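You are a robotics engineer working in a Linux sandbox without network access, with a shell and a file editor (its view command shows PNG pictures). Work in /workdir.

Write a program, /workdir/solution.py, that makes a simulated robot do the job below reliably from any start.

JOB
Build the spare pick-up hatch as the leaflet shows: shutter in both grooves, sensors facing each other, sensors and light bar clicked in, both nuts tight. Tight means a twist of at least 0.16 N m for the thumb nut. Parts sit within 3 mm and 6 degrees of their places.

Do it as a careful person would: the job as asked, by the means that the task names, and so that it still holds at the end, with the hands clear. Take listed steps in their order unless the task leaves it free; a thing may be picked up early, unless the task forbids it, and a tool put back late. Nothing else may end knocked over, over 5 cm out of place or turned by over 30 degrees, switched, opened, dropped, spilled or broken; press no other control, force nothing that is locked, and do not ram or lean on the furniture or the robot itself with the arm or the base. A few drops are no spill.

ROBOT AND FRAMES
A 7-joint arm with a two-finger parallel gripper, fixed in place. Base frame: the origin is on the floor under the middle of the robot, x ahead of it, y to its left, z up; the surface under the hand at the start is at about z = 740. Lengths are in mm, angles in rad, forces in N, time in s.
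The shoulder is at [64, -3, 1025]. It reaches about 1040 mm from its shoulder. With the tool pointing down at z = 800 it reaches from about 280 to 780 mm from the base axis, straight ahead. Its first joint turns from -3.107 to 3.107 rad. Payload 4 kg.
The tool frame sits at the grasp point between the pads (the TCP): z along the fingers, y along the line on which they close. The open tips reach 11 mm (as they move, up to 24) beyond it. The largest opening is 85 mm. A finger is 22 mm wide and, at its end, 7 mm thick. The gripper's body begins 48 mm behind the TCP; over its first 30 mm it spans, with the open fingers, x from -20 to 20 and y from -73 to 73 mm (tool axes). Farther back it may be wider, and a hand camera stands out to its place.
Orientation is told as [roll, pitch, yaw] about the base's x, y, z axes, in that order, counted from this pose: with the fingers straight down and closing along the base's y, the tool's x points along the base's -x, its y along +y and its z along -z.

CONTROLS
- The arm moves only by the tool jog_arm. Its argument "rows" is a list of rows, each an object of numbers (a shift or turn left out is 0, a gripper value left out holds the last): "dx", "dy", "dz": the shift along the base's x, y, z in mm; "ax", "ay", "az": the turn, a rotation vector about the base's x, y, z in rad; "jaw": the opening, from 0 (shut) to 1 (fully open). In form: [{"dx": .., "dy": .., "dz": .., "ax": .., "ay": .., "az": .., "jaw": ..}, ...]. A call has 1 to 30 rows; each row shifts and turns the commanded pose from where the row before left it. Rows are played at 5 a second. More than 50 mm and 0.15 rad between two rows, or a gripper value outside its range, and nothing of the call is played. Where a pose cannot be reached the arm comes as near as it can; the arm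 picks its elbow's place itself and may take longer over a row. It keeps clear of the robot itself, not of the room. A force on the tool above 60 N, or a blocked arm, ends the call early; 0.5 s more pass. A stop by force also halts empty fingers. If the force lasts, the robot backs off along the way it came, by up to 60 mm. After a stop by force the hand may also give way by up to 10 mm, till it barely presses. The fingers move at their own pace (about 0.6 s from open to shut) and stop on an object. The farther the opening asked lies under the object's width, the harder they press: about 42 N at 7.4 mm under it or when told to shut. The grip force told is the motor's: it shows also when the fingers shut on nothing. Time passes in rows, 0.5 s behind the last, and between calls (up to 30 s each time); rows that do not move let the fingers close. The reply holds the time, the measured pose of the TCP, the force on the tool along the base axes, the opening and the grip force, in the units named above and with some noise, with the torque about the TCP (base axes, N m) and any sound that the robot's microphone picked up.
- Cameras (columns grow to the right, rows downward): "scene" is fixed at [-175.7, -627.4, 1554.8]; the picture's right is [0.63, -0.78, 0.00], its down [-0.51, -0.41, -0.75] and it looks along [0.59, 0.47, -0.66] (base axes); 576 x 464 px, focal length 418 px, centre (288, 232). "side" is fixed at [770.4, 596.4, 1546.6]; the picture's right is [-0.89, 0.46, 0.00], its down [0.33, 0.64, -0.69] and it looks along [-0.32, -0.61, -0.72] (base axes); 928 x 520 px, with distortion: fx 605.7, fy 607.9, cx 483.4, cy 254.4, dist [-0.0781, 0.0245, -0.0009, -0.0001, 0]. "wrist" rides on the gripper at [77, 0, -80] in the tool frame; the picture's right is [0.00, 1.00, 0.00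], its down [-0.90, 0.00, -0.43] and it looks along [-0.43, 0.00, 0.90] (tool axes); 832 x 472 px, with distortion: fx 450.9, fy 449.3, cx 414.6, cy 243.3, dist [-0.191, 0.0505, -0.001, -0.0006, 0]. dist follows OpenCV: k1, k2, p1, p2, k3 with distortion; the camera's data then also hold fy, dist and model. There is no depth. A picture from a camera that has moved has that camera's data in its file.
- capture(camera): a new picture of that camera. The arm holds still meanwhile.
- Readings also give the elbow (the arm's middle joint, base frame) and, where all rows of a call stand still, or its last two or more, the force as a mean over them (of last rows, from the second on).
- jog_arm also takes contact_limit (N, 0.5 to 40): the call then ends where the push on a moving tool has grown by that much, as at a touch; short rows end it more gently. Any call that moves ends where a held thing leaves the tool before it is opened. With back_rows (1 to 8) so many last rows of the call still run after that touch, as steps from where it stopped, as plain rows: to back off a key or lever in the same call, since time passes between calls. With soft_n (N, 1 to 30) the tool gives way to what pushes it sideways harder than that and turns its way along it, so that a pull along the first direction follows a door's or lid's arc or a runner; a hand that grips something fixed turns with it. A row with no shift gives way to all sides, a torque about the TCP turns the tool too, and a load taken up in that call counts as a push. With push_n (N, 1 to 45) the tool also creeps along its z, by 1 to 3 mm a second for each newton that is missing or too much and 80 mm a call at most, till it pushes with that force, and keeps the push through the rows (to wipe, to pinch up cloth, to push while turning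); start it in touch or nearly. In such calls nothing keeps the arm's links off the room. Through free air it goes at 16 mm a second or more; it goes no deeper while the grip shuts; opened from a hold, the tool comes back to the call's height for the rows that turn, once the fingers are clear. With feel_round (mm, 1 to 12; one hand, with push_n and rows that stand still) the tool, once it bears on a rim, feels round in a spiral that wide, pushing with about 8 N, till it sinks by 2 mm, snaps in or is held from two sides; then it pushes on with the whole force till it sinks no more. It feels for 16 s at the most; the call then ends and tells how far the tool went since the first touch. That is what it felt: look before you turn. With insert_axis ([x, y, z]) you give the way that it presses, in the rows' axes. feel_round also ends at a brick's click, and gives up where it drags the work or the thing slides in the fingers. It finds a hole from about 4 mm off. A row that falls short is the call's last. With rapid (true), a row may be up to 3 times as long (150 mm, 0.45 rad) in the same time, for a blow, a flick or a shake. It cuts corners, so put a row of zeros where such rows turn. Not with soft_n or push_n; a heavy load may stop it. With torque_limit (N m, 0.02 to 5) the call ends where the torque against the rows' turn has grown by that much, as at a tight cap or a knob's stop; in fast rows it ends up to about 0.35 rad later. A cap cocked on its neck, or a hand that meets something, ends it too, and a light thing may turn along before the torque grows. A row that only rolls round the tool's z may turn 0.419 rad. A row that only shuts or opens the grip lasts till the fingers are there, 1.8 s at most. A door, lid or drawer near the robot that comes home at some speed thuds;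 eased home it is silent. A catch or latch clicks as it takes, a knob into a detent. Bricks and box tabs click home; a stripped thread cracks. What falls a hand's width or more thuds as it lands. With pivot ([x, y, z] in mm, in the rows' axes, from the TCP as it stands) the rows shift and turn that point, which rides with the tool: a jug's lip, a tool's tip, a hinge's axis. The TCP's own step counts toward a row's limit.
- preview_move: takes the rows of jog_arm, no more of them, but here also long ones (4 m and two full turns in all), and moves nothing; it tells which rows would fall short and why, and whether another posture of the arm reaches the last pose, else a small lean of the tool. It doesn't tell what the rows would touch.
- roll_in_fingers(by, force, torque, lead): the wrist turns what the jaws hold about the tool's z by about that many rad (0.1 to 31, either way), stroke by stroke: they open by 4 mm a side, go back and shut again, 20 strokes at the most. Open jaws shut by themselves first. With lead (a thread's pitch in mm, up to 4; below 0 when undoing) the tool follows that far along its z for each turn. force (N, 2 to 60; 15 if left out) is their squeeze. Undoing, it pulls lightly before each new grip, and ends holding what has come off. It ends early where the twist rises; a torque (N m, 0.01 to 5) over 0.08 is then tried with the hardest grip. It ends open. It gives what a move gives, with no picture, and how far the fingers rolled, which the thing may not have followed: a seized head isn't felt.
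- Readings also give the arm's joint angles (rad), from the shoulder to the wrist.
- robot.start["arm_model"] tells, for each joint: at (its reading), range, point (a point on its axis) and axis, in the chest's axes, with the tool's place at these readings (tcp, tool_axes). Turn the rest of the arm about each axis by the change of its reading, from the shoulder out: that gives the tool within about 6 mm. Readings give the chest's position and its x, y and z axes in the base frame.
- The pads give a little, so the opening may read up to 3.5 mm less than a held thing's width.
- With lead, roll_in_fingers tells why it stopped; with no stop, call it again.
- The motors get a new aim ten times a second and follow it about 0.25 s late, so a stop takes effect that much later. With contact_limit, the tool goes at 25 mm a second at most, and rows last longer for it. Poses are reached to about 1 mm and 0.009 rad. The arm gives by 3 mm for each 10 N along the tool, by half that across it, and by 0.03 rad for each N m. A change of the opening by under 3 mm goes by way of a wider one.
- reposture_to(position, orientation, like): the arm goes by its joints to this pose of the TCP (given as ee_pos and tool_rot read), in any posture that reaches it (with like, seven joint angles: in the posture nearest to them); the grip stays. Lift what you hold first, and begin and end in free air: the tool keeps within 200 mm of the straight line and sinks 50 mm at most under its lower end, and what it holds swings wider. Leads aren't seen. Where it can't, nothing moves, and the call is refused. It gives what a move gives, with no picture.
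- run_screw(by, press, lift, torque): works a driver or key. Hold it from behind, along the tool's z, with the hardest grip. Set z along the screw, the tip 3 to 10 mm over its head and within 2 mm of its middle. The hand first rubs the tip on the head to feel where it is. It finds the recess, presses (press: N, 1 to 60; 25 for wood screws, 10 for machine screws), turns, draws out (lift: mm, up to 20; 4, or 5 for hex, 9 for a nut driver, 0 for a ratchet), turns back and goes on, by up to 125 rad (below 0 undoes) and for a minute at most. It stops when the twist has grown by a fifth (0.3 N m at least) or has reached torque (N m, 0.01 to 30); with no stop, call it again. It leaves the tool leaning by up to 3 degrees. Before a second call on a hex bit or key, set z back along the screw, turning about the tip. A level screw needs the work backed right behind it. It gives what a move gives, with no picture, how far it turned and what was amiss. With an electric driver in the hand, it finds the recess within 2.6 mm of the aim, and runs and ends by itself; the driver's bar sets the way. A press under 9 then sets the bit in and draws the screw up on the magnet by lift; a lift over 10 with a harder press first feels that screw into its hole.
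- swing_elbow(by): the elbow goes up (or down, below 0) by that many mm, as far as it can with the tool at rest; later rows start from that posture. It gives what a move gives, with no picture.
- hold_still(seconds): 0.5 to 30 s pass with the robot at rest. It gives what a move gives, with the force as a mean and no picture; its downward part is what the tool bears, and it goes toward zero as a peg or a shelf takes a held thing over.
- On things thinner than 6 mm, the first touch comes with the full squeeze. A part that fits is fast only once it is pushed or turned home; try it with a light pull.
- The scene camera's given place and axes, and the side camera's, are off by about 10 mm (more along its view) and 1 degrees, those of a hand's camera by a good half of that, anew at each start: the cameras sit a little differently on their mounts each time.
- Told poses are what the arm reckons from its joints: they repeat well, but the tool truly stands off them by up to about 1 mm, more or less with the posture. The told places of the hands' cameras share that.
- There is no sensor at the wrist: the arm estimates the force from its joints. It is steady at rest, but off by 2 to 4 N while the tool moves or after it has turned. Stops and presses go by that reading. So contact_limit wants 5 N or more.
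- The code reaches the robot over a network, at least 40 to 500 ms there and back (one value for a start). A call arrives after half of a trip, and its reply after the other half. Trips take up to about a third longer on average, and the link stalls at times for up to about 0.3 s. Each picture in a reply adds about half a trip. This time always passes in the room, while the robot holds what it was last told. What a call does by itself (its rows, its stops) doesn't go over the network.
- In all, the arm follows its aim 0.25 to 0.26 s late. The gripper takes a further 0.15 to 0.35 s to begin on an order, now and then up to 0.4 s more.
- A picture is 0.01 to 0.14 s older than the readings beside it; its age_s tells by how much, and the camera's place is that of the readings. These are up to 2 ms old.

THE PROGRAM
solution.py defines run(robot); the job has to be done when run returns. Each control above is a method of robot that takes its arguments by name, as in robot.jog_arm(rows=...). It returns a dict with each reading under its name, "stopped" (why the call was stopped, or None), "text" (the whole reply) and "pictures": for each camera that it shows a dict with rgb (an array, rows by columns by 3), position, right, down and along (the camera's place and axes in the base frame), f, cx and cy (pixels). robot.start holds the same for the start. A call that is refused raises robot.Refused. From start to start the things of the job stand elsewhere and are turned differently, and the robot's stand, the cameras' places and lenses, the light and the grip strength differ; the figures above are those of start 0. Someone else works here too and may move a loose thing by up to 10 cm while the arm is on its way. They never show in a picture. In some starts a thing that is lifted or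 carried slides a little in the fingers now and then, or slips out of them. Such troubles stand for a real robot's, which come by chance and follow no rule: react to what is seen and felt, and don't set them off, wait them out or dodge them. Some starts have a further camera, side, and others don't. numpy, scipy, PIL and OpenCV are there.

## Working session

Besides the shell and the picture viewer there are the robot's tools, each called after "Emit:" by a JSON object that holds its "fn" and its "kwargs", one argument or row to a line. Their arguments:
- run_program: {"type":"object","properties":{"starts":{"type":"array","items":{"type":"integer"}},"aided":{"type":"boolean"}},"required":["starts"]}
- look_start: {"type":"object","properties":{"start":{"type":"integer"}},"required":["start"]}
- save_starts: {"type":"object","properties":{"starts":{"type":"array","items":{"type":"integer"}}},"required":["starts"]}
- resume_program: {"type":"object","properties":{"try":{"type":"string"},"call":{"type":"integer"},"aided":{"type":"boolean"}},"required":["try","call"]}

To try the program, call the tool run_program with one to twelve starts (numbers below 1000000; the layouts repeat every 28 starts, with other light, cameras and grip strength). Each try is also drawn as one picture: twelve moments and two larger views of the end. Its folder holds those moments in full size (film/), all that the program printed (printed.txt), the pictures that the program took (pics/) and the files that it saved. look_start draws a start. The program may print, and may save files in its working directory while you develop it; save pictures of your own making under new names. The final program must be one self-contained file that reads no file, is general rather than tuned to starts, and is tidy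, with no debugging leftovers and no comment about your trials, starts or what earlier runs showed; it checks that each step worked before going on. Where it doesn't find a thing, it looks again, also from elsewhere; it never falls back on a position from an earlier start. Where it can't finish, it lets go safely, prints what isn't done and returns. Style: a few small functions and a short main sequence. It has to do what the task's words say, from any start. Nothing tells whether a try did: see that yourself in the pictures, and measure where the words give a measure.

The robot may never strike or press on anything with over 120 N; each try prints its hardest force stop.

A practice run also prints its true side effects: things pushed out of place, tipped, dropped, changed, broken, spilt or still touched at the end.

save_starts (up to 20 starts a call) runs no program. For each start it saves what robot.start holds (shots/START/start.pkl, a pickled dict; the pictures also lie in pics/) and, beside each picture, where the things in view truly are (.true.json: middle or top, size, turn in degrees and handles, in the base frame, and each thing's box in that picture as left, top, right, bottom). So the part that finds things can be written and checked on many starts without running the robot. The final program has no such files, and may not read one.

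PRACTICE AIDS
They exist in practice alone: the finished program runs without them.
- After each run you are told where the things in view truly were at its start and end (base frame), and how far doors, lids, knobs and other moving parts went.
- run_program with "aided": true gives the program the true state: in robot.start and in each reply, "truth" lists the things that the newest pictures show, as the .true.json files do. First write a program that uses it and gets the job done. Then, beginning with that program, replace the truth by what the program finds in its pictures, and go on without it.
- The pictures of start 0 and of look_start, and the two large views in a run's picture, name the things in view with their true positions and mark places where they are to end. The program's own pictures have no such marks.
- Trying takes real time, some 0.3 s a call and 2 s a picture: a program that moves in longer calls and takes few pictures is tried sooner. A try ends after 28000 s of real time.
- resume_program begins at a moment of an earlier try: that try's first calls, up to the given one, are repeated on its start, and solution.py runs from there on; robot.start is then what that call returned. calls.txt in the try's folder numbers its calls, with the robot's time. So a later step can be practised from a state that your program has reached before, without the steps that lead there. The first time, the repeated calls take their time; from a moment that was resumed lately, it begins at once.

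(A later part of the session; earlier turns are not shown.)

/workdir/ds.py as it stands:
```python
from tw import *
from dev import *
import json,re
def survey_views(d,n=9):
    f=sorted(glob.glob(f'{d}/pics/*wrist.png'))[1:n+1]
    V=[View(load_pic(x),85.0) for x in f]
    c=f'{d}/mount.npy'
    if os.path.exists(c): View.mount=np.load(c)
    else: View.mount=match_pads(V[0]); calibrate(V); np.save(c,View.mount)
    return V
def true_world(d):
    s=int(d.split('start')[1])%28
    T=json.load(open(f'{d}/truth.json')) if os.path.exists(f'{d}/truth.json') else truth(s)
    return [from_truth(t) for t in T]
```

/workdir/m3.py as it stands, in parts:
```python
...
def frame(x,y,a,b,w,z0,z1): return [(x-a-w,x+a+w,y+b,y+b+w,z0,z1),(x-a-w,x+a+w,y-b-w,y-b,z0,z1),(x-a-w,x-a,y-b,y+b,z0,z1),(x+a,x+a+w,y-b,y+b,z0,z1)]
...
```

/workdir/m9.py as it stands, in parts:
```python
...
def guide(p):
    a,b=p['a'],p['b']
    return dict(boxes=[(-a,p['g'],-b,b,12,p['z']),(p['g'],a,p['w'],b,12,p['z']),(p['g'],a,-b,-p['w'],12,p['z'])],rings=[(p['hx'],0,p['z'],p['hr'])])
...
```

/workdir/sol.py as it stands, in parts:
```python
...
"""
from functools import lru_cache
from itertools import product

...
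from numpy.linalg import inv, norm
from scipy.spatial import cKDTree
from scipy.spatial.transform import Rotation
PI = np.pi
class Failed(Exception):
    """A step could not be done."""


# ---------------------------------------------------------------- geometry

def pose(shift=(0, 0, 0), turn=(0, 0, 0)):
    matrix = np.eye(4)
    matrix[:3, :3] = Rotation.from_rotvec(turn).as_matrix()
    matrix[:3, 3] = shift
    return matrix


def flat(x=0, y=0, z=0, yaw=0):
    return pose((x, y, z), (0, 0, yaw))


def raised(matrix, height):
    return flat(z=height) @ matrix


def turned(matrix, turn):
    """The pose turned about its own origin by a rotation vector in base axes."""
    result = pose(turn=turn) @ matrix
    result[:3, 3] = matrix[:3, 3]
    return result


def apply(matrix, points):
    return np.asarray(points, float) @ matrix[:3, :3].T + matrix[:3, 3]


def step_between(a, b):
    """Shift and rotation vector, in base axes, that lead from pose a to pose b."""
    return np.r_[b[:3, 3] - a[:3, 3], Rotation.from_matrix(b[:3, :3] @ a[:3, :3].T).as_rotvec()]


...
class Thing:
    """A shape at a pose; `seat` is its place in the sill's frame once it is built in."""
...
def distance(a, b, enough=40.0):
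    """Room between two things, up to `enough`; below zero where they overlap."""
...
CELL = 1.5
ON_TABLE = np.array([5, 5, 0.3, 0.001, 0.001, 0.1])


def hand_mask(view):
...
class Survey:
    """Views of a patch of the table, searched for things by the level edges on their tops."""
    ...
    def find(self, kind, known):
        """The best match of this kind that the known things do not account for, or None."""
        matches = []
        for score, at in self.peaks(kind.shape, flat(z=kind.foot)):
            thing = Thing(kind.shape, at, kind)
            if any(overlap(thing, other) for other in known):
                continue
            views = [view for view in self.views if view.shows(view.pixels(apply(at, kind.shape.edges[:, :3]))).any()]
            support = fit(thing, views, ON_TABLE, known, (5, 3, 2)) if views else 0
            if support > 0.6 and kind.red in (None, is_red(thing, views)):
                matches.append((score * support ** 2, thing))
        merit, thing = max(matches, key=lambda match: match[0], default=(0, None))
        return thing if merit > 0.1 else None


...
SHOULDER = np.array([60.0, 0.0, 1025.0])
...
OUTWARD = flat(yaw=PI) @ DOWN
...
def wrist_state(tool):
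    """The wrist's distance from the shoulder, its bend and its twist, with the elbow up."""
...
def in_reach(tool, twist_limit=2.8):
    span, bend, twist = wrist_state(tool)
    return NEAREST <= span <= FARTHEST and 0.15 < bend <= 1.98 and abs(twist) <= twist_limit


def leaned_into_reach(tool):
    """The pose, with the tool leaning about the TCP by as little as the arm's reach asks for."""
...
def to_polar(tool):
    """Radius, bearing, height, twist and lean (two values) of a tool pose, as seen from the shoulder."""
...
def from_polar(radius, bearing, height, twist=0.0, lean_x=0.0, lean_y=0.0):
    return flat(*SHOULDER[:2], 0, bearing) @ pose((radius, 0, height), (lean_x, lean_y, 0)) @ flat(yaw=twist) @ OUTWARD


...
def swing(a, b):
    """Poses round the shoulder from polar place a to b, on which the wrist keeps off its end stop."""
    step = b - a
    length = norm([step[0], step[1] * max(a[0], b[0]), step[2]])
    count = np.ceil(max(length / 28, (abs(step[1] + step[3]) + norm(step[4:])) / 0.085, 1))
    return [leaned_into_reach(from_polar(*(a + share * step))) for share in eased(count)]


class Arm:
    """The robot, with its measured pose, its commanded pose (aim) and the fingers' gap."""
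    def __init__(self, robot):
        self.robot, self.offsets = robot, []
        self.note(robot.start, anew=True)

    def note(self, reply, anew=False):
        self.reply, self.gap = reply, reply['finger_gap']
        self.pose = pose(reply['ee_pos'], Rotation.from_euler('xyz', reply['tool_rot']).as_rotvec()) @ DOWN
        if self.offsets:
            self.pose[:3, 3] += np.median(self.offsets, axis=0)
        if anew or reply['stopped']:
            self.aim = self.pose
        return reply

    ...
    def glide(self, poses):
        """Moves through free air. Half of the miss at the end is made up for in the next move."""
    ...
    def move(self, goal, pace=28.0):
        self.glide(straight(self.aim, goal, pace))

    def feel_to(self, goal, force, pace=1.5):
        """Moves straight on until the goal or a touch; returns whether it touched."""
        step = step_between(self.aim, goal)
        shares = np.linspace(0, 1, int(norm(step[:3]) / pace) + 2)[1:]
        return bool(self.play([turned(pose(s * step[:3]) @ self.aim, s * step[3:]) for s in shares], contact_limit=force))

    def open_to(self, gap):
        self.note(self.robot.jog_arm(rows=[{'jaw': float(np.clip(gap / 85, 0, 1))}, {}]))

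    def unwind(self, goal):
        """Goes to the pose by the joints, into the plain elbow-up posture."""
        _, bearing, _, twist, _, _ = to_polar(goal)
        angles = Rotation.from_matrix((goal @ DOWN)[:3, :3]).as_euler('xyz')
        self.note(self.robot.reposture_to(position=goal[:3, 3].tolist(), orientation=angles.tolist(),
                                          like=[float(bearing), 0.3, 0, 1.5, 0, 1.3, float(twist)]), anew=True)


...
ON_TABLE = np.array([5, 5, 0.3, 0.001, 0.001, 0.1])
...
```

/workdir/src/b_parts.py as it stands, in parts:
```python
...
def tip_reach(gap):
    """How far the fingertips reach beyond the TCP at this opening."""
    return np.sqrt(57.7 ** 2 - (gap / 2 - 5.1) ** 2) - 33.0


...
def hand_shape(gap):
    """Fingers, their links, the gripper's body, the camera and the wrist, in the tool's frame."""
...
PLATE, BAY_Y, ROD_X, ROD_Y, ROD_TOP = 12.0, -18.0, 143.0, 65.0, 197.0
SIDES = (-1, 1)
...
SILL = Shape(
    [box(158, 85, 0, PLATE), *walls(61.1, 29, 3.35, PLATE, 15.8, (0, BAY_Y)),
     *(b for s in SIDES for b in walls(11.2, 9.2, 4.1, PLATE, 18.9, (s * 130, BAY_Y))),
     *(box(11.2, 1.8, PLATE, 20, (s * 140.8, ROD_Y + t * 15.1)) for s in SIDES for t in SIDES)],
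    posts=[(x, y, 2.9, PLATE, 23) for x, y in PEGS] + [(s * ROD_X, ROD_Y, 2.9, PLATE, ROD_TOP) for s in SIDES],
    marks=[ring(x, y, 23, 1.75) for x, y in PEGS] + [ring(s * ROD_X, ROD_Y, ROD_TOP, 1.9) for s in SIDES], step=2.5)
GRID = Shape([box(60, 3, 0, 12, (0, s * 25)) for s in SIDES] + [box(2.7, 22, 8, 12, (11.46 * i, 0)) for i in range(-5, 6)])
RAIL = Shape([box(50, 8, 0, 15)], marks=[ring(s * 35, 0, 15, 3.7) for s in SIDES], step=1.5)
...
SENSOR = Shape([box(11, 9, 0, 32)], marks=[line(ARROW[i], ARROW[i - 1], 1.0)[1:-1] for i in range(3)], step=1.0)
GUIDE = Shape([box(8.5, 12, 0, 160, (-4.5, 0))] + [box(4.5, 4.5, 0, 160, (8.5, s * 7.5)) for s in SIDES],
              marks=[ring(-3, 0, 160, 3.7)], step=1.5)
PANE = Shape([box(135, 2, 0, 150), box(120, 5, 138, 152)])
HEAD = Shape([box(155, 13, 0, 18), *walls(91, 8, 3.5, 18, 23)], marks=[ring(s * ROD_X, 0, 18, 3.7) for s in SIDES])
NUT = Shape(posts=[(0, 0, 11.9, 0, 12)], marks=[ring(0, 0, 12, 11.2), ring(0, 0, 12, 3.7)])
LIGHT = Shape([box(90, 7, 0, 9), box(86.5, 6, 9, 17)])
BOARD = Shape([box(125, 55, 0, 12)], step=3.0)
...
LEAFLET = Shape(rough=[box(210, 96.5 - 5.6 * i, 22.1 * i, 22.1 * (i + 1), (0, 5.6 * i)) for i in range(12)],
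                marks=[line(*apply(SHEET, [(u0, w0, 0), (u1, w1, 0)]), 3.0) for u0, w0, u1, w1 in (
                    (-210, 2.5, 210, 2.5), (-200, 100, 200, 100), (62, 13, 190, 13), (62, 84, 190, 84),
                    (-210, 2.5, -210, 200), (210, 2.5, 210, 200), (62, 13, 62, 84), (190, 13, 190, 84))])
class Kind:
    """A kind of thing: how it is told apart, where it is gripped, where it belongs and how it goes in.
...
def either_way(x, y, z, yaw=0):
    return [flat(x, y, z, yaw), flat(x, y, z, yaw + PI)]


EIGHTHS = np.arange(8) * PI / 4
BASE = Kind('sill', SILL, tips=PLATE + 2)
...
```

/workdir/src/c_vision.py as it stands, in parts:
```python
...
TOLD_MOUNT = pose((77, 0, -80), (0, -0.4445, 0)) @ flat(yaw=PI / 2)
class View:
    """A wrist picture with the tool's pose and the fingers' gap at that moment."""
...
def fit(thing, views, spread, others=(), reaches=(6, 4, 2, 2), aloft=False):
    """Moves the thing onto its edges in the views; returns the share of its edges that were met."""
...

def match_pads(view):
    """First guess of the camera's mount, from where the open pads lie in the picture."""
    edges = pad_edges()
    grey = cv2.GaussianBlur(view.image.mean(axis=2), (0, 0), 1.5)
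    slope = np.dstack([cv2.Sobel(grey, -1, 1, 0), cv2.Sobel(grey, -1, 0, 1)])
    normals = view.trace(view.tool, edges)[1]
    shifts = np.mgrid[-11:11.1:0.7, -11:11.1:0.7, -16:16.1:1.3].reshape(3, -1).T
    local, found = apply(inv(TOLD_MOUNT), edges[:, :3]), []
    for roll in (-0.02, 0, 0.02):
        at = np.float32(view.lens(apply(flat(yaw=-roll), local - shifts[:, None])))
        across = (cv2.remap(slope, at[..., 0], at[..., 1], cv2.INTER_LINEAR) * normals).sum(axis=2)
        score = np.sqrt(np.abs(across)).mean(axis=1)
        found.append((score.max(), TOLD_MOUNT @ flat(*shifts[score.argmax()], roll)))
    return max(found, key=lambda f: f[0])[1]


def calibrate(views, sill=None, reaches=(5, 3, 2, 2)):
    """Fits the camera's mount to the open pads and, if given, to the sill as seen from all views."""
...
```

View /workdir/v/a.png

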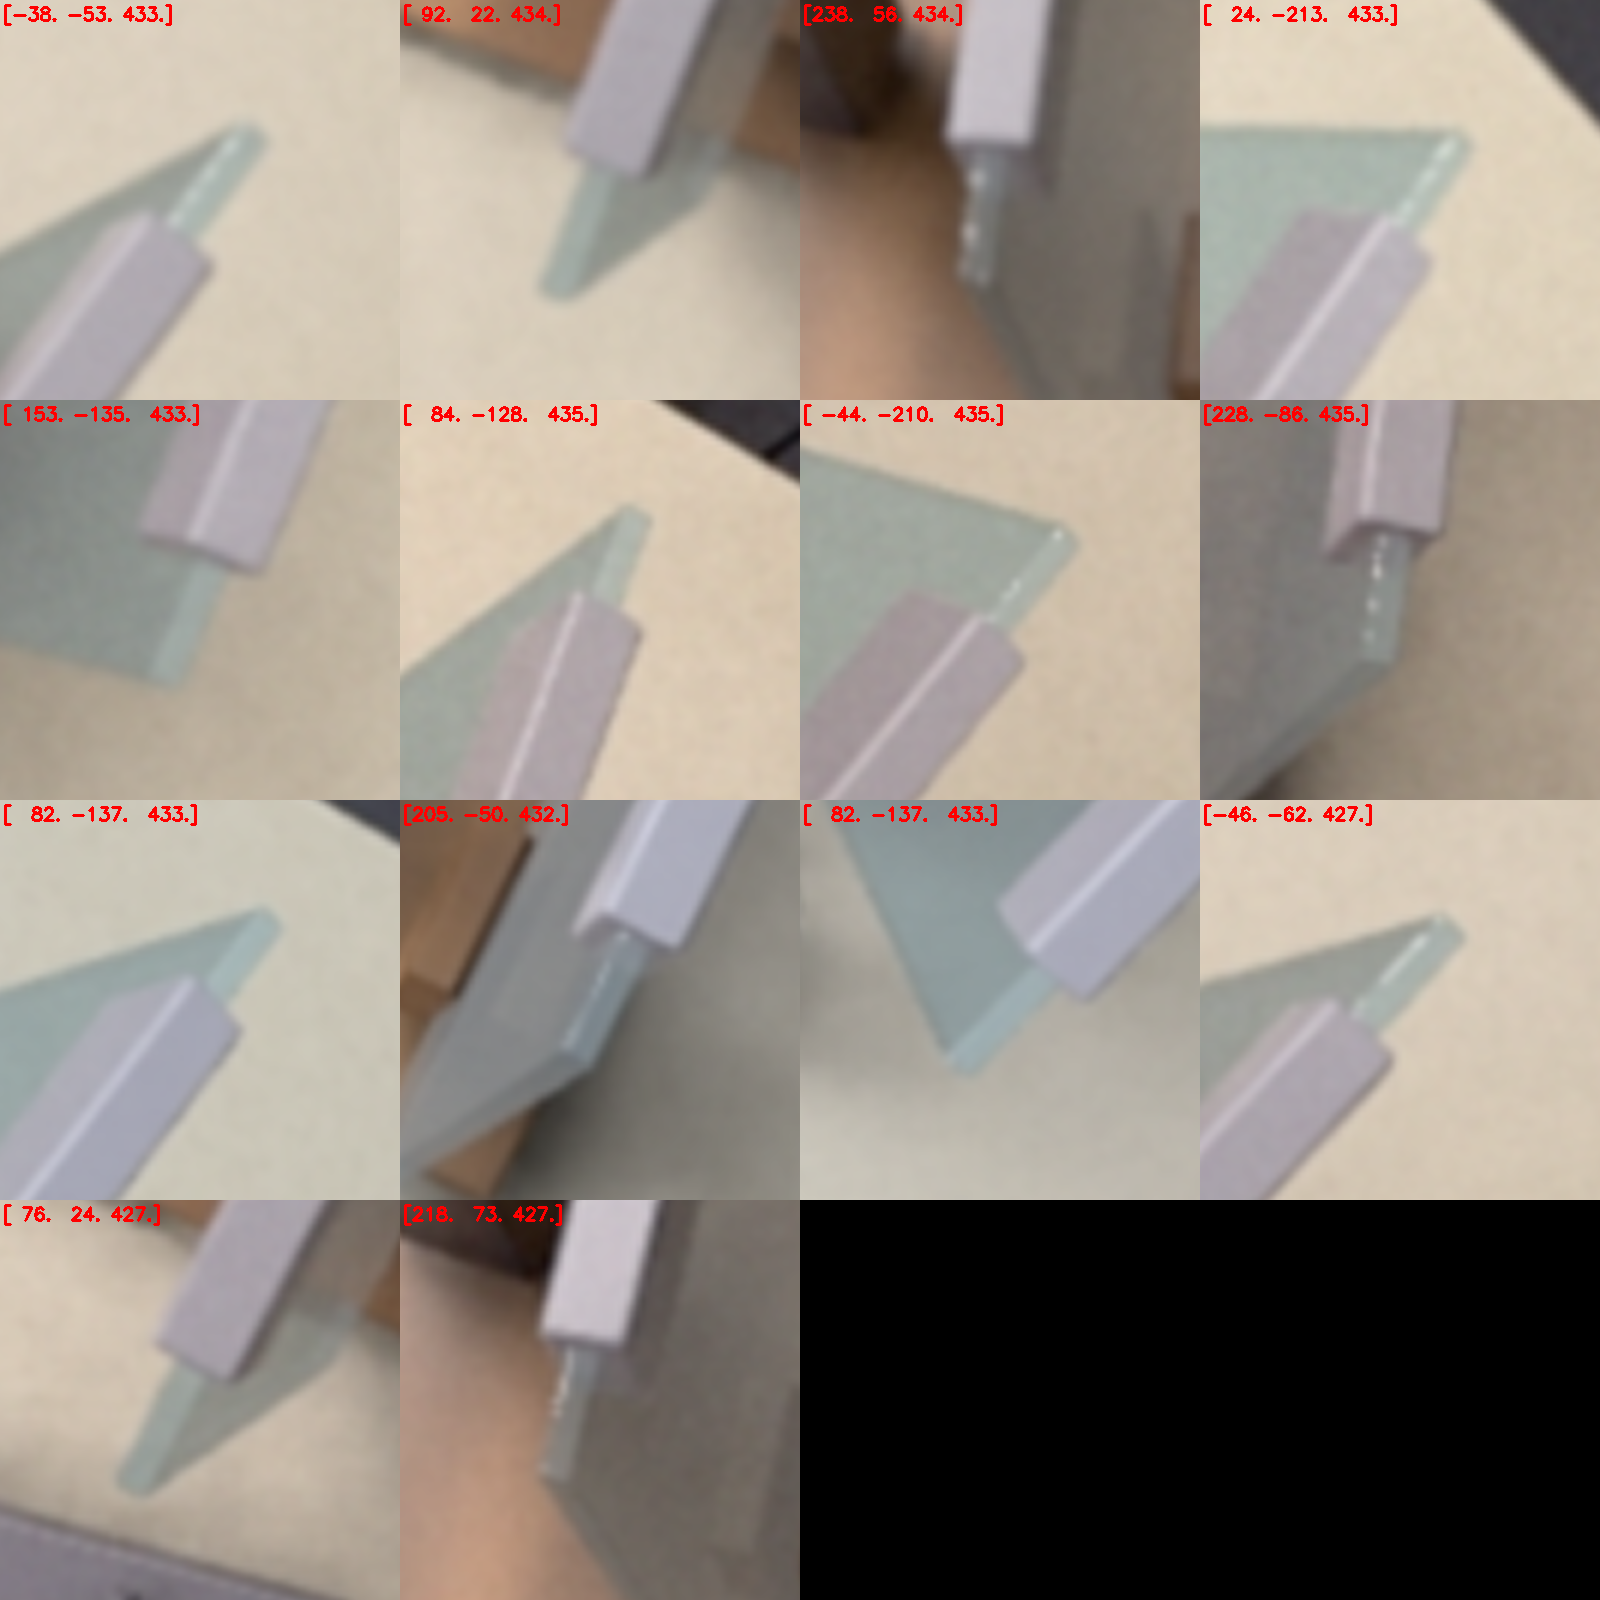

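```bash
cd /workdir; grep -h -i "heard" runs/009_start13/printed.txt runs/010_start13/printed.txt runs/011_start13/printed.txt runs/008_start9/printed.txt | cut -c1-330 | head -20; python - <<'E'
import pickle
d=pickle.load(open('shots/0/start.pkl','rb')); print({k:(v if k not in('pictures','arm_model','text') else '...') for k,v in d.items()}); print(d['text'])
E
head -30 runs/011_start13/calls.txt | cut -c1-200
```

```text
   #81 jog_ 10 {'contact_limit': 8} 169.6 [427.8, 62.7, 790.1] F [1.3, -0.5, -2.1] T [0.24, -0.01, 0.15] gap 17.9 30.7 heard: snap stopped in row 10: the force on the tool changed by as much as was asked; the commanded pose now lies on the row's line, as far along as the tool got
   #83 jog_ 2  174.8 [428.2, 63.2, 790.0] F [-0.6, -1.2, 0.0] T [0.16, 0.14, 0.0] gap 28.9 0.0 mean force: [-0.68, -1.11, 0.01] heard: pop
   #98 jog_ 10 {'contact_limit': 8} 208.2 [434.1, -198.6, 789.6] F [0.4, 2.8, 1.1] T [-0.44, 0.01, 0.02] gap 17.9 30.7 heard: snap stopped in row 10: the force on the tool changed by as much as was asked; the commanded pose now lies on the row's line, as far along as the tool got
   #128 jog_ 26  272.5 [460.4, 160.9, 1119.1] F [0.4, 0.9, 0.5] T [-0.31, -0.05, -0.02] gap 0.0 24.9 heard: thud stopped in row 13: the held thing left the tool; the commanded pose is now the measured one
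   #1 jog_ 2  176.3 [428.1, 63.2, 790.2] F [-1.9, -0.8, 0.6] T [-0.05, 0.03, 0.02] gap 17.9 30.4 mean force: [-1.17, -0.83, 0.33] heard: snap
   #29 jog_ 3  213.0 [427.5, 64.7, 792.8] F [1.0, -1.1, -1.1] T [0.1, 0.41, -0.05] gap 17.9 30.5 mean force: [0.83, -0.51, -1.08] heard: pop
{'stopped': None, 'text': '...', 'time': 0.0, 'ee_pos': [357.7, 365.8, 1020.2], 'tool_rot': [0.0, 0.0, -0.002], 'wrist_force': [0.0, 0.0, 0.0], 'ft_torque': [0.0, 0.0, 0.0], 'finger_gap': 85.3, 'grip_force': 0.1, 'joint angles': [0.88, 0.41, -0.007, 1.421, 0.003, 1.311, 2.253], 'elbow': [170.9, 125.9, 1411.0], 'chest position': [-0.0, -0.0, 1024.8], 'chest axes': [[1.0, -0.0004, 0.0], [0.0004, 1.0, 0.0], [0.0, 0.0, 1.0]], 'pictures': '...', 'arm_model': '...'}
time: 0.0
ee_pos: [357.7, 365.8, 1020.2]
tool_rot: [0.0, 0.0, -0.002]
wrist_force: [0.0, 0.0, 0.0]
ft_torque: [0.0, 0.0, 0.0]
finger_gap: 85.3
grip_force: 0.1
joint angles: [0.88, 0.41, -0.007, 1.421, 0.003, 1.311, 2.253]
elbow: [170.9, 125.9, 1411.0]
chest position: [-0.0, -0.0, 1024.8]
chest axes: [[1.0, -0.0004, 0.0], [0.0004, 1.0, 0.0], [0.0, 0.0, 1.0]]
1 1.4 s jog_arm
2 14.8 s reposture_to
3 15.1 s capture
4 17.1 s jog_arm
5 17.3 s capture
6 19.3 s jog_arm
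7 19.5 s capture
8 21.7 s jog_arm
9 21.9 s capture
10 24.1 s jog_arm
11 24.3 s capture
12 26.3 s jog_arm
13 26.6 s capture
14 28.8 s jog_arm
15 29.0 s capture
16 31.0 s jog_arm
17 31.2 s capture
18 33.2 s jog_arm
19 33.4 s capture
20 36.9 s jog_arm
21 43.9 s jog_arm
22 49.6 s jog_arm
23 49.8 s capture
24 51.1 s jog_arm
25 53.1 s jog_arm
26 55.4 s jog_arm
27 57.0 s jog_arm
28 57.2 s capture
29 64.2 s jog_arm
30 64.4 s capture
```

```bash
cd /workdir; python - <<'E'
import re
def sub(f,a,b):
    s=open(f).read(); assert s.count(a)==1,(f,a,s.count(a)); open(f,'w').write(s.replace(a,b))
sub('src/a_geometry.py','''    """A step could not be done."""
''','''    """A step could not be done."""


class Lost(Failed):
    """A part is not where it was thought to be."""
''')
sub('src/a_geometry.py','from scipy.spatial import cKDTree','from scipy.spatial import Delaunay, cKDTree')
sub('src/a_geometry.py','from itertools import product','from itertools import islice, product')
sub('src/a_geometry.py','from functools import lru_cache','import re\nfrom functools import lru_cache')
s=open('src/b_parts.py').read()
s=s[:s.index('EIGHTHS = ')]+'''def shifted(*shifts):
    return [flat(s * shift) for shift in shifts for s in SIDES]


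EIGHTHS = np.arange(8) * PI / 4
BASE = Kind('sill', SILL)
PAPER = Kind('leaflet', LEAFLET)
GUIDES = Kind('door guide', GUIDE, 130, 185, [[flat(s * 140, ROD_Y, PLATE, (s > 0) * PI)] for s in SIDES],
              foot=12, turns=EIGHTHS[::2])
SHUTTER = Kind('shutter', PANE, 132, 160, [either_way(0, ROD_Y, PLATE)], foot=12, offset=55, twins=shifted(8))
NUTS = Kind('thumb nut', NUT, 2.5, 7, [[flat(s * ROD_X, ROD_Y, 190, a) for a in EIGHTHS] for s in SIDES], turns=EIGHTHS)
PARTS = [
    Kind('bay grid', GRID, 5.5, 4, [either_way(0, BAY_Y, PLATE)], twins=shifted(5.7, 11.5)),
    Kind('cup rail', RAIL, 4, 11, [either_way(s * 92, BAY_Y, PLATE, PI / 2) for s in SIDES], twins=shifted(8)),
    Kind('sender', SENSOR, 12, 7, [[flat(-130, BAY_Y, PLATE)]], red=True, twins=[flat(yaw=PI)], clicks=True),
    Kind('receiver', SENSOR, 12, 7, [[flat(130, BAY_Y, PLATE, PI)]], red=False, twins=[flat(yaw=PI)], clicks=True),
    GUIDES,
    SHUTTER,
    Kind('head bar', HEAD, 3, 25, [either_way(0, ROD_Y, 172)], offset=25, twins=shifted(8)),
    NUTS,
    Kind('light bar', LIGHT, 7, 5, [either_way(0, ROD_Y, 190)], offset=20, twins=shifted(4, 8), clicks=True)]

'''
open('src/b_parts.py','w').write(s)

sub('src/c_vision.py','''def match_pads(view):''','''def best_fit(thing, views, spread, others, reaches, aloft=False):
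    """Like fit, but also begun from each twin of the thing's pose."""
    trials = [Thing(thing.shape, thing.pose @ twin) for twin in [flat(), *thing.kind.twins]]
    supports = [fit(trial, views, spread, others, reaches, aloft) for trial in trials]
    supports[0] += 0.02
    thing.pose = trials[np.argmax(supports)].pose
    return max(supports)


def match_pads(view):''')
sub('src/d_search.py','''        return thing if merit > 0.1 else None''','''        if merit < 0.1:
            return None
        best_fit(thing, self.views, ON_TABLE, known, (3, 2))
        return thing''')
sub('src/d_search.py','''ON_TABLE = np.array([5, 5, 0.3, 0.001, 0.001, 0.1])
''','''ON_TABLE = np.array([5, 5, 0.3, 0.001, 0.001, 0.1])
IN_CLIPS = np.array([3, 2, 0.5, 0.02, 0.002, 0.02])
''')
sub('src/e_arm.py','''        self.robot, self.offsets = robot, []''','''        self.robot, self.offsets, self.sounds = robot, [], []''')
sub('src/e_arm.py','''        self.reply, self.gap = reply, reply['finger_gap']
''','''        self.reply, self.gap = reply, reply['finger_gap']
        self.sounds += re.findall(r'\\w+', ' '.join(re.findall(r'heard:(.*)', reply['text'])))
''')
E
cat > src/f_plan.py <<'E'

# ---------------------------------------------------------------- planning

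def room(tool, gap, things, enough=40.0):
    hand = Thing(hand_shape(round(gap)), tool)
    return min([enough] + [distance(hand, thing, enough) for thing in things])


def room_to_rise(tool, gap, things):
    """Room round the hand at this pose and, less a growing margin, on its way up from there."""
    return min(room(leaned_into_reach(raised(tool, height)), gap, things, 12 + margin) - margin
               for height, margin in ((0, 0), (15, 0), (40, 2), (80, 5), (130, 8), (190, 8)))


class Grip:
    """A way to hold a part, as poses of the tool in the part's frame.

    The hand comes in at `approach`, which may be rolled; the pads then square the part to `tool`.
    """

    def __init__(self, kind, turn, offset, pitch, roll, spare):
        size = kind.shape.high - kind.shape.low
        self.width = size[1] if abs(np.cos(turn)) > 0.5 else size[0]
        self.opening = min(85, self.width + spare)
        bite = min(16, (size[2] - kind.tips) / 2)
        level = flat(yaw=turn) @ pose((offset, 0, 0), (0, pitch, 0)) @ OUTWARD @ flat(z=bite - tip_reach(self.width))
        self.tool = raised(level, kind.tips - self.lowest(level))
        pinch = flat(z=kind.tips + bite, yaw=turn)
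        self.approach = pinch @ pose(turn=(roll, 0, 0)) @ inv(pinch) @ self.tool
        lift = max(0, 2 - self.lowest(self.approach))
        self.tool, self.approach = raised(self.tool, lift), raised(self.approach, lift)

    def lowest(self, tool):
        return min(apply(tool, hand_shape(round(gap)).skin)[:, 2].min() for gap in (self.width, self.opening))


def reachable(tool, rise):
    return in_reach(tool) and in_reach(raised(tool, rise))


def grips_by_cost(kind, final):
    """(cost, arguments of a Grip), the plainest first. A final grip is one to build the part in with."""
    length = kind.shape.high[0]
    if final:
        offsets, rolls = {kind.offset, -kind.offset}, [0]
    else:
        offsets, rolls = {s * share * length for s in SIDES for share in ([0, 0.25, 0.5] if length > 20 else [0])}, range(-15, 16, 5)
    pitches = [0] if final and kind is NUTS else range(-40, 41, 5)
    options = product(kind.turns, offsets, np.radians(pitches), np.radians(rolls), (24, 12))
    return sorted((30 * abs(pitch) + 100 * abs(roll) + abs(offset - final * kind.offset) / 10 + (24 - spare) / 4,
                   (turn, offset, pitch, roll, spare)) for turn, offset, pitch, roll, spare in options)


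def plan_grip(part, others, goals, final=True):
    """The best grip with which the part can be taken and put at one of the goals, and that goal."""
    best, rise = (np.inf, None, None), part.kind.entry + 12 if final else 35
    for cost, arguments in grips_by_cost(part.kind, final):
        if cost > best[0]:
            break
        grip = Grip(part.kind, *arguments)
        take = part.pose @ grip.approach
        targets = [goal for goal in goals if reachable(goal @ grip.tool, rise)] if reachable(take, 35) else []
        at_take = room_to_rise(take, grip.opening, others) if targets else 0
        for goal in targets if at_take > 1.5 else ():
            put = goal @ grip.tool
            total = cost + 24 / at_take - 2 + max(abs(wrist_state(tool)[2]) for tool in (take, put)) ** 2 / 4
            if total < best[0] and room_to_rise(put, grip.width + 11, others) > 1.5:
                best = total, grip, goal
    return best[1:]


def free_places(part, others, area, table):
    """Poses inside the area at which the part has room on the table, the handiest first."""
    points = np.mgrid[-200:900:30, -900:900:30].reshape(2, -1).T
    points = points[area.find_simplex(points) >= 0]
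    effort = norm(points - part.pose[:2, 3], axis=1) + 2 * np.abs(norm(points - SHOULDER[:2], axis=1) - 450)
    for (x, y), yaw in product(points[np.argsort(effort)], EIGHTHS):
        trial = Thing(part.shape, flat(x, y, table, yaw), part.kind)
        if (area.find_simplex(apply(trial.pose, part.shape.skin)[:, :2]) >= 0).all() and all(
                distance(trial, other, 30) >= 30 for other in others):
            yield trial

E
cat > src/g_bench.py <<'E'

# ---------------------------------------------------------------- handling

class Bench:
    """The arm, the things on the table, and the part in the hand (held) with its pose there (hold)."""

    def __init__(self, robot):
        self.arm, self.things, self.table = Arm(robot), [], 740.0
        self.sill = self.area = self.held = self.hold = self.grip = None
        self.bearing = 0.0

    def others(self, thing):
        return [other for other in self.things if other is not thing]

    def loose(self, kind):
        return [thing for thing in self.things if thing.kind is kind and thing.seat is None]

    def is_clear(self, tool, margin=24):
        things = self.others(self.held)
        load = [Thing(self.held.shape, tool @ self.hold)] if self.held else []
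        return room(tool, self.arm.gap, things, margin) >= margin and all(
            distance(part, thing, margin) >= margin for part in load for thing in things)

    def travel(self, goal):
        """Rises as far as needed, swings over the things, and comes down on the goal."""
        start, end = to_polar(self.arm.aim), to_polar(goal)
        for height in np.arange(max(start[2], end[2], self.table + 100), 1300, 20):
            up, over = (np.r_[place[:2], height, place[3:]] for place in (start, end))
            if all(map(self.is_clear, [leaned_into_reach(from_polar(*up)), *swing(up, over)])):
                return self.arm.glide(swing(start, up) + swing(up, over) + swing(over, end))
        raise Failed('there is no free way')

    def look(self):
        view = self.arm.look()
        if self.held:
            self.held.pose = view.tool @ self.hold
        return view

    def refit(self, thing, view, spread=ON_TABLE, reaches=(8, 5, 3, 2)):
        """Corrects the thing's pose by the view; returns the share of its edges that were met."""
        method = best_fit if thing.seat is None else fit
        support = method(thing, [view], spread, self.others(thing), reaches, thing is self.held)
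        for part in self.things:
            if thing is self.sill and part.seat is not None:
                part.pose = thing.pose @ part.seat
        return support

    def still_holds(self):
        """Tells by the fingers' gap whether the part is in the hand, and gives it up if not."""
        if self.held and abs(self.arm.gap - self.grip.width + 1) > 3.5:
            self.held.pose, self.held = self.arm.pose @ self.hold, None
        return self.held is not None

    def refit_held(self):
        """Measures how the part has slid and turned between the pads; returns the view."""
        if not self.still_holds():
            raise Lost('it is not in the fingers')
        view, across = self.look(), np.abs(self.hold[1, :3]) > 0.7
        self.refit(self.held, view, np.r_[np.where(across, 0.3, 3), np.where(across, 0.05, 0.004)], (10, 6, 3, 2))
        self.hold = inv(view.tool) @ self.held.pose
        return view

    def take(self, part, grip):
        arm, planned = self.arm, part.pose
        arm.open_to(grip.opening)
        self.travel(leaned_into_reach(raised(part.pose @ grip.approach, 60)))
        if self.refit(part, self.look(), IN_CLIPS if part.kind is SHUTTER else ON_TABLE) < 0.55:
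            raise Lost('it is not where it was seen')
        if norm(step_between(planned, part.pose)[3:]) > 0.3:
            raise Failed('it is turned otherwise than it seemed')
        arm.move(raised(part.pose @ grip.approach, 25))
        if arm.feel_to(part.pose @ grip.approach, 10, 4):
            raise Lost('the fingers met something')
        arm.open_to(0)
        slack = (inv(part.pose @ grip.approach) @ arm.pose)[:3, 3] * (1, 0, 1)
        self.held, self.grip, self.hold = part, grip, inv(grip.tool @ flat(*slack))
        if self.still_holds():
            arm.move(part.pose @ flat(z=35) @ grip.approach, 10)
        self.refit_held()

    def line_up(self, seat, height):
        """Brings the held part to that height over its seat, by what the camera shows of both."""
        for _ in range(3):
            view = self.refit_held()
            self.refit(self.sill, view)
            goal = raised(self.sill.pose @ seat, height) @ inv(self.hold)
            miss = step_between(view.tool, goal)
            self.arm.move(goal, 4)
            if norm(miss[:2]) < 3 and norm(miss[3:]) < 0.02:
                break

    def lower(self, seat, height, pace):
        """Lowers the held part towards that height over its seat; returns how high its foot then is."""
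        self.arm.feel_to(raised(self.sill.pose @ seat, height) @ inv(self.hold), 8, pace)
        self.refit_held()
        ends = apply(inv(self.sill.pose @ seat) @ self.held.pose, np.outer(SIDES, (self.held.shape.high[0], 0, 0)))
        return ends[:, 2].max()

    def release(self):
        self.held.pose, self.held = self.arm.pose @ self.hold, None
        self.arm.open_to(self.arm.gap + 11)
        self.withdraw()

    def withdraw(self):
        self.arm.move(leaned_into_reach(raised(self.arm.pose, 50)), 10)

    def set_down(self, place):
        """Puts the held part down at that pose on the table."""
        self.travel(raised(place, 25) @ inv(self.hold))
        self.refit_held()
        self.arm.move(raised(place, 8) @ inv(self.hold), 8)
        self.arm.feel_to(raised(place, -3) @ inv(self.hold), 6)
        part = self.held
        self.release()
        part.pose = flat(*part.pose[:2, 3], place[2, 3], np.arctan2(part.pose[1, 0], part.pose[0, 0]))

E
cat > src/h_find.py <<'E'

# ---------------------------------------------------------------- finding the things

def lookout(radius, bearing):
    """The tool's pose with which the camera looks straight down on that place."""
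    camera = flat(*SHOULDER[:2], 0, bearing) @ flat(radius, 0, 1180, PI / 2) @ OUTWARD @ flat(yaw=PI / 2)
    return leaned_into_reach(camera @ inv(TOLD_MOUNT))


def views_from(bench, radius, bearings):
    views = []
    for bearing in bearings:
        bench.travel(lookout(radius, bearing))
        views.append(bench.look())
    return views


def sweep(bench, radius):
    """Views of the whole table, from an arc round the shoulder."""
    return views_from(bench, radius, bench.bearing + np.radians(np.arange(-64, 65, 16)))


def whole_table(bench, views):
    eyes = np.array([view.camera[:2, 3] for view in views])
    return Survey(views, bench.table, eyes.min(axis=0) - 300, eyes.max(axis=0) + (500, 330))


def work_bearing(robot):
    """The direction of the work, as the scene camera's aim tells it."""
    scene = robot.start['pictures'].get('scene') or robot.capture(camera='scene')['pictures']['scene']
    eye, along = np.array(scene['position']), np.array(scene['along'])
    x, y, _ = eye + along * (740 - eye[2]) / along[2] - SHOULDER
    return min(np.arctan2(y, x), np.radians(38))


def find_sill(bench, views):
    """Finds the sill, and by it the camera's mount and the table's height."""
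    sill = whole_table(bench, views).find(BASE, [])
    if sill:
        calibrate(sorted(views, key=lambda view: norm((view.camera - sill.pose)[:2, 3]))[:3], sill)
        sill.pose = flat(*sill.pose[:3, 3], np.arctan2(sill.pose[1, 0], sill.pose[0, 0]))
        bench.sill, bench.things, bench.table = sill, [sill], sill.pose[2, 3]


def find_board(bench, views):
    """The parts board lies under the two guides, and the shutter stands in its clips behind them."""
    a, b = (guide.pose for guide in bench.loose(GUIDES))
    x, y = (a + b)[:2, 0]
    board = Thing(BOARD, flat(*(a + b)[:2, 3] / 2, bench.table, np.arctan2(x, -y)) @ flat(0, 31))
    if fit(board, views, ON_TABLE, bench.things) > 0.6:
        pane = Thing(PANE, board.pose @ flat(0, 32, 12), SHUTTER)
        bench.things += [board, pane] if best_fit(pane, views, IN_CLIPS, bench.things, (6, 4, 3, 2)) > 0.6 else []


def missing(bench):
    """The kinds of which a piece has not been found yet, the large ones first."""
    kinds = sorted([PAPER, *PARTS], key=lambda kind: -np.prod(kind.shape.high - kind.shape.low))
    return [kind for kind in kinds for _ in range(max(1, len(kind.seats)) - len(bench.loose(kind)))]


def survey(bench):
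    """Calibrates the camera and finds the things, from further arcs if one is not enough."""
    arm, views = bench.arm, []
    bench.bearing = work_bearing(arm.robot)
    arm.open_to(85)
    arm.move(leaned_into_reach(raised(arm.aim, max(0, 1100 - arm.aim[2, 3]))))
    arm.unwind(lookout(540, bench.bearing - np.radians(64)))
    for radius in (540, 440, 630):
        views += sweep(bench, radius)
        if not bench.sill:
            View.mount = match_pads(views[-1])
            calibrate(views)
            find_sill(bench, views)
        table = whole_table(bench, views)
        for kind in [kind for kind in missing(bench) if bench.sill and kind is not SHUTTER]:
            bench.things += filter(None, [table.find(kind, bench.things)])
            if kind is GUIDES and len(bench.loose(GUIDES)) == 2:
                find_board(bench, views)
        if not missing(bench):
            break
    if SHUTTER in missing(bench):
        raise Failed('the sill or the parts board is not to be seen')
    bench.area = Delaunay([apply(thing.pose, corner)[:2] for thing in bench.things
                           for corner in product(*zip(thing.shape.low, thing.shape.high))])


def find_again(bench, kind, lost=None):
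    """Looks for a part of this kind round the place where it was lost, and then all over the table."""
    known = bench.others(lost)
    for radius in (None, 540, 440)[lost is None:]:
        if radius:
            table = whole_table(bench, sweep(bench, radius))
        else:
            radius, bearing = to_polar(lost.pose @ OUTWARD)[:2]
            views = views_from(bench, np.clip(radius, 400, 630), bearing + np.array([-0.2, 0, 0.2]))
            table = Survey(views, bench.table, lost.pose[:2, 3] - 280, lost.pose[:2, 3] + 280)
        part = table.find(kind, known)
        if part:
            bench.things = known + [part]
            return
    raise Failed(f'no {kind.name} is to be seen')

E
cat > src/i_job.py <<'E'

# ---------------------------------------------------------------- the job

NUDGES = [(0, 0), (0, 0), (0, 1), (0, -1), (1, 0), (-1, 0)]


def move_within_reach(bench, part, goals):
    """Lays the part down at a place from which it can be built in."""
    others = bench.others(part)
    places = (trial.pose for trial in free_places(part, others, bench.area, bench.table) if plan_grip(trial, others, goals)[0])
    grip, place = plan_grip(part, others, list(islice(places, 30)), final=False)
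    if not grip:
        raise Failed('it cannot be reached')
    bench.take(part, grip)
    bench.set_down(place)


def pick(bench, part, seats):
    """Takes the part with a grip in which it can be built in; returns the seat that suits this grip."""
    goals = [bench.sill.pose @ seat for seat in seats]
    grip, goal = plan_grip(part, bench.others(part), goals)
    if not grip:
        move_within_reach(bench, part, goals)
        grip, goal = plan_grip(part, bench.others(part), goals)
    if not grip:
        raise Failed('no grip leads to its place')
    seat = inv(bench.sill.pose) @ goal
    bench.take(part, grip)
    return seat


def insert(bench, seat):
    """Lowers the held part into its seat, trying a little aside where it does not enter."""
    kind = bench.held.kind
    bench.travel(raised(bench.sill.pose @ seat, kind.entry + 8) @ inv(bench.hold))
    for x, y in NUDGES:
        aim = flat(x, y) @ seat
        bench.line_up(aim, kind.entry + 4)
        if kind.entry < 20 or bench.lower(aim, kind.entry - 12, 1.5) < kind.entry - 7:
            height = bench.lower(aim, -3, 1.5 if kind.entry < 30 else 4)
            if kind is NUTS or height < min(0.55 * kind.entry, 4):
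                return
        bench.arm.move(raised(bench.sill.pose @ aim, kind.entry + 6) @ inv(bench.hold), 8)
    raise Failed('it does not go into its place')


def press_home(bench, part, tool):
    """Presses on the part's top with the shut fingertips until it has clicked in."""
    arm = bench.arm
    arm.open_to(0)
    top = turned(pose(apply(part.pose, (0, 0, part.shape.high[2]))), Rotation.from_matrix(tool[:3, :3]).as_rotvec())
    top = top @ flat(z=-tip_reach(0))
    for force in (15, 25):
        arm.move(raised(top, 12))
        arm.feel_to(raised(top, -12), force)
        arm.move(raised(top, 12), 10)
        if [sound for sound in arm.sounds if sound in ('snap', 'pop')][-1:] == ['snap']:
            return bench.withdraw()
    raise Failed('it has not clicked in')


def tighten(bench):
    arm = bench.arm
    for _ in range(4):
        arm.note(arm.robot.roll_in_fingers(by=31, force=20, torque=0.22, lead=1.0), anew=True)
        bench.look()
    bench.held = None
    bench.withdraw()


def build_in(bench, part, seats):
    seat = pick(bench, part, seats)
    bench.arm.sounds.clear()
    insert(bench, seat)
    tool = bench.arm.pose
    if part.kind is NUTS:
        tighten(bench)
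    else:
        bench.release()
    part.seat, part.pose = seat, bench.sill.pose @ seat
    if part.kind.clicks:
        press_home(bench, part, tool)
    view = bench.look()
    bench.refit(bench.sill, view)
    bench.refit(part, view, np.array([1, 1, 2, 0.02, 0.02, 0.05]))


def add_part(bench, kind, seats):
    """Builds in one part of this kind, and begins again where something goes wrong."""
    for attempt in range(6):
        if not bench.loose(kind):
            find_again(bench, kind)
        part = bench.loose(kind)[0]
        try:
            return build_in(bench, part, seats)
        except Failed as trouble:
            print(f'{kind.name}: {trouble}')
            if bench.still_holds():
                raise
            bench.arm.open_to(max(bench.arm.gap, 30))
            bench.withdraw()
            find_again(bench, kind, part)
    raise Failed(f'the {kind.name} is not in its place')


def run(robot):
    bench = Bench(robot)
    survey(bench)
    for kind in PARTS:
        for seats in kind.seats:
            add_part(bench, kind, seats)
E
cat > x_log.py <<'E'


import time as _time
np.set_printoptions(precision=2,suppress=True,linewidth=200)
_STD=('time','ee_pos','tool_rot','wrist_force','ft_torque','finger_gap','grip_force','joint angles','elbow','chest position','chest axes','truth','mean force')
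class Logged:
    def __init__(s,robot,verbose=False): s.r=robot; s.n=0; s.start=robot.start; s.Refused=robot.Refused; s.verbose=verbose; s.last=[]; s.pics=0; s.t0=_time.time(); s.t=0
    def __getattr__(s,name):
        f=getattr(s.r,name)
        def call(**kw):
            r=f(**kw); s.n+=1; s.t=r.get('time',s.t)
            if name=='capture': s.pics+=1; s.last=r.get('truth',[]); return r
            extra=[l.split('; the commanded')[0].replace('the force on the tool changed by as much as was asked','touch') for l in r['text'].split('\n') if l.split(':')[0] not in _STD and not l.startswith('joints allow')]
            if s.verbose or extra:
                k={a:b for a,b in kw.items() if a not in('rows','position','orientation','like')}
                log(f'   #{s.n}',name[:4],len(kw.get('rows',[])),k if k else '',r.get('time'),r.get('ee_pos'),'F',r.get('wrist_force'),'T',r.get('ft_torque'),'gap',r.get('finger_gap'),r.get('grip_force'),*extra)
            return r
        return call
_LOG=open('log.txt','w')
_print=print
def log(*a): _print(*a,file=_LOG,flush=True)
def print(*a): log('!!',*a); _print(*a)
def show(T): return np.r_[T[:3,3],Rotation.from_matrix(T[:3,:3]).as_rotvec()*1000].round(1)
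def nm(t): return t.kind.name if t.kind else 'board'
_refit=Bench.refit
def refit(self,thing,view,*a,**k):
    old=thing.pose; s=_refit(self,thing,view,*a,**k); r=self.arm.robot
    log(f'  #{r.n} fit',nm(thing),'held' if thing is self.held else '',f'{s:.2f}',show(inv(old)@thing.pose),*(['in sill',show(inv(self.sill.pose)@thing.pose)] if thing.seat is not None else [])); return s
Bench.refit=refit
def _traced(owner,name,before=None,after=None):
    f=owner[name] if isinstance(owner,dict) else getattr(owner,name)
    def g(*a,**k):
        if before: before(*a,**k)
        r=f(*a,**k)
        if after: after(r,*a,**k)
        return r
    if isinstance(owner,dict): owner[name]=g
    else: setattr(owner,name,g)
def _things(b): log('things',[(nm(t),*t.pose[:2,3].round().astype(int).tolist(),round(np.degrees(np.arctan2(t.pose[1,0],t.pose[0,0])))) for t in b.things],'table',b.table,'mount',show(inv(TOLD_MOUNT)@View.mount))
_traced(globals(),'survey',after=lambda r,b:_things(b))
_traced(globals(),'find_again',after=lambda r,b,*a,**k:log('found again',nm(b.things[-1]),show(b.things[-1].pose)))
_traced(globals(),'build_in',before=lambda b,p,*a:log('==',nm(p),show(p.pose),'call',b.arm.robot.n,'t',b.arm.robot.t))
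_traced(globals(),'move_within_reach',before=lambda *a:log('  fetch'))
_traced(Bench,'take',before=lambda b,p,g:log('  take w',g.width,g.opening,'tool',g.tool[:3,3].round(1),'axis',g.approach[:3,2].round(2),'wrist',np.array(wrist_state(p.pose@g.approach))))
_traced(Bench,'lower',after=lambda r,b,seat,h,*a:log(f'  lower to {h}: {r:.1f}',show(inv(b.sill.pose@seat)@b.held.pose),'F',b.arm.reply['wrist_force']))
_run=run
def run(robot):
    robot=Logged(robot)
    try: _run(robot)
    except Exception:
        import traceback; log(traceback.format_exc()); _print(traceback.format_exc()[-300:])
    finally: log('wall',round(_time.time()-robot.t0),'sim',robot.t,'cpu',round(_time.process_time()),'calls',robot.n,'pics',robot.pics)
E
cat > mk.sh <<'E'
sh cat.sh; cat sol.py x_log.py > solution.py; python -c "import ast;ast.parse(open('solution.py').read())"; python -m pyflakes sol.py 2>/dev/null; rm -f log.txt
E
sh mk.sh; python -c "import sol"
cat > t8.py <<'E'
from ds import *
import sol,time
class FA: 
    def __init__(s): s.robot=None; s.aim=np.eye(4); s.aim[2,3]=1200
    def __getattr__(s,n): return lambda *a,**k:None
for d in sys.argv[1:]:
    V=survey_views(d); W=true_world(d); t0=time.time()
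    b=Bench.__new__(Bench); b.arm=FA(); b.things=[]; b.table=740.; b.sill=b.held=None
    sol.work_bearing=lambda r:0; sol.leaned_into_reach=lambda t:t
    n=[0]
    def sw(b,r):
        n[0]+=1
        if n[0]>1: raise Failed('2nd sweep for '+str([k.name for k in missing(b)]))
        return V
    sol.sweep=sw
    o=[]
    try: survey(b)
    except Failed as e: o.append(str(e))
    for th in b.things:
        k=th.kind
        e=min([(norm((th.pose-w.pose)[:2,3]),np.degrees(step_between(th.pose,w.pose)[5])) for w in W if w.shape is th.shape and (th.shape is not SENSOR or w.kind is k)]+[(999,0)])
        bad=e[0]>4 or (abs(e[1])>4 and th.shape in(SILL,SENSOR,GUIDE,LEAFLET))
        o.append(f'{k.name.split()[-1] if k else "board"}:{e[0]:.1f}'+(f'!!({e[1]:.0f})' if bad and e[0]<999 else ''))
    print(d,f'{time.time()-t0:.0f}s',f'{b.table:.1f}',*o,flush=True)
    pickle.dump([(t.kind.name if t.kind else 'board',t.pose) for t in b.things],open(f'{d}/found.pkl','wb'))
E
export OMP_NUM_THREADS=1; (python t8.py runs/012_start{0,1,5,10,11} > o1.txt 2>&1 &  python t8.py runs/012_start{12,16,22,24,25} runs/009_start13 > o2.txt 2>&1; wait); cat o1.txt o2.txt
```

```text
runs/012_start0 52s 740.8 sill:1.4 leaflet:0.2 bar:1.2 guide:1.4 guide:1.4 board:1.3 shutter:3.2 grid:1.6 bar:1.1 rail:1.2 rail:1.5 sender:1.2 receiver:1.0 nut:1.8 nut:1.9
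runs/012_start1 58s 740.1 2nd sweep for ['leaflet'] sill:1.8 bar:1.2 guide:0.9 guide:1.2 board:1.5 shutter:1.2 grid:4.4!!(-177) bar:1.2 rail:1.9 rail:1.3 sender:0.9 receiver:1.1 nut:0.9 nut:0.6
runs/012_start5 54s 740.3 sill:0.6 leaflet:1.9 bar:0.9 guide:0.8 guide:0.7 board:0.7 shutter:1.6 grid:3.0 bar:1.0 rail:0.9 rail:1.2 sender:0.3 receiver:1.2 nut:0.4 nut:0.8
runs/012_start10 56s 739.9 2nd sweep for ['shutter'] sill:1.8 leaflet:1.4 bar:2.1 guide:1.7 guide:1.3 grid:2.7 bar:1.9 rail:0.9 rail:2.2 sender:1.6 receiver:1.4 nut:1.6 nut:1.7
runs/012_start11 54s 740.0 sill:1.8 leaflet:1.6 bar:1.3 guide:1.7 guide:1.3 board:1.7 shutter:1.5 grid:2.4 bar:1.2 rail:1.3 rail:2.0 sender:1.3 receiver:1.2 nut:1.8 nut:1.6
runs/012_start12 51s 740.7 sill:1.5 leaflet:999.0 bar:1.3 guide:1.6 guide:1.2 board:1.3 shutter:1.0 grid:1.4 bar:2.1 rail:1.6 rail:1.5 sender:1.3 receiver:0.9 nut:1.1 nut:1.6
runs/012_start16 54s 740.2 sill:0.5 leaflet:1.0 bar:0.5 guide:1.4 guide:1.3 board:0.9 shutter:0.7 grid:0.3 bar:1.2 rail:0.3 rail:1.2 sender:0.8 receiver:0.8 nut:1.0 nut:0.7
runs/012_start22 52s 740.2 sill:2.4 leaflet:1.4 bar:1.7 guide:2.1 guide:1.1 board:1.5 shutter:2.7 grid:1.3 bar:1.5 rail:1.8 rail:2.5 sender:2.4 receiver:1.1 nut:2.2 nut:1.7
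runs/012_start24 53s 740.7 sill:1.9 leaflet:999.0 bar:1.8 guide:2.4 guide:2.2 board:999.0 shutter:4.3!!(0) grid:1.6 bar:1.2 rail:1.6 rail:2.2 sender:2.5 receiver:1.8 nut:2.7 nut:3.0
runs/012_start25 54s 739.6 sill:2.7 leaflet:999.0 bar:1.8 guide:1.2 guide:1.6 board:999.0 shutter:0.5 grid:1.8 bar:2.1 rail:2.2 rail:2.7 sender:1.9 receiver:1.6 nut:2.4 nut:1.8
runs/009_start13 51s 740.4 sill:0.5 leaflet:0.4 bar:0.4 guide:0.6 guide:1.1 board:999.0 shutter:2.4 grid:0.4 bar:0.2 rail:1.0 rail:0.5 sender:1.2 receiver:0.6 nut:0.3 nut:0.8
```

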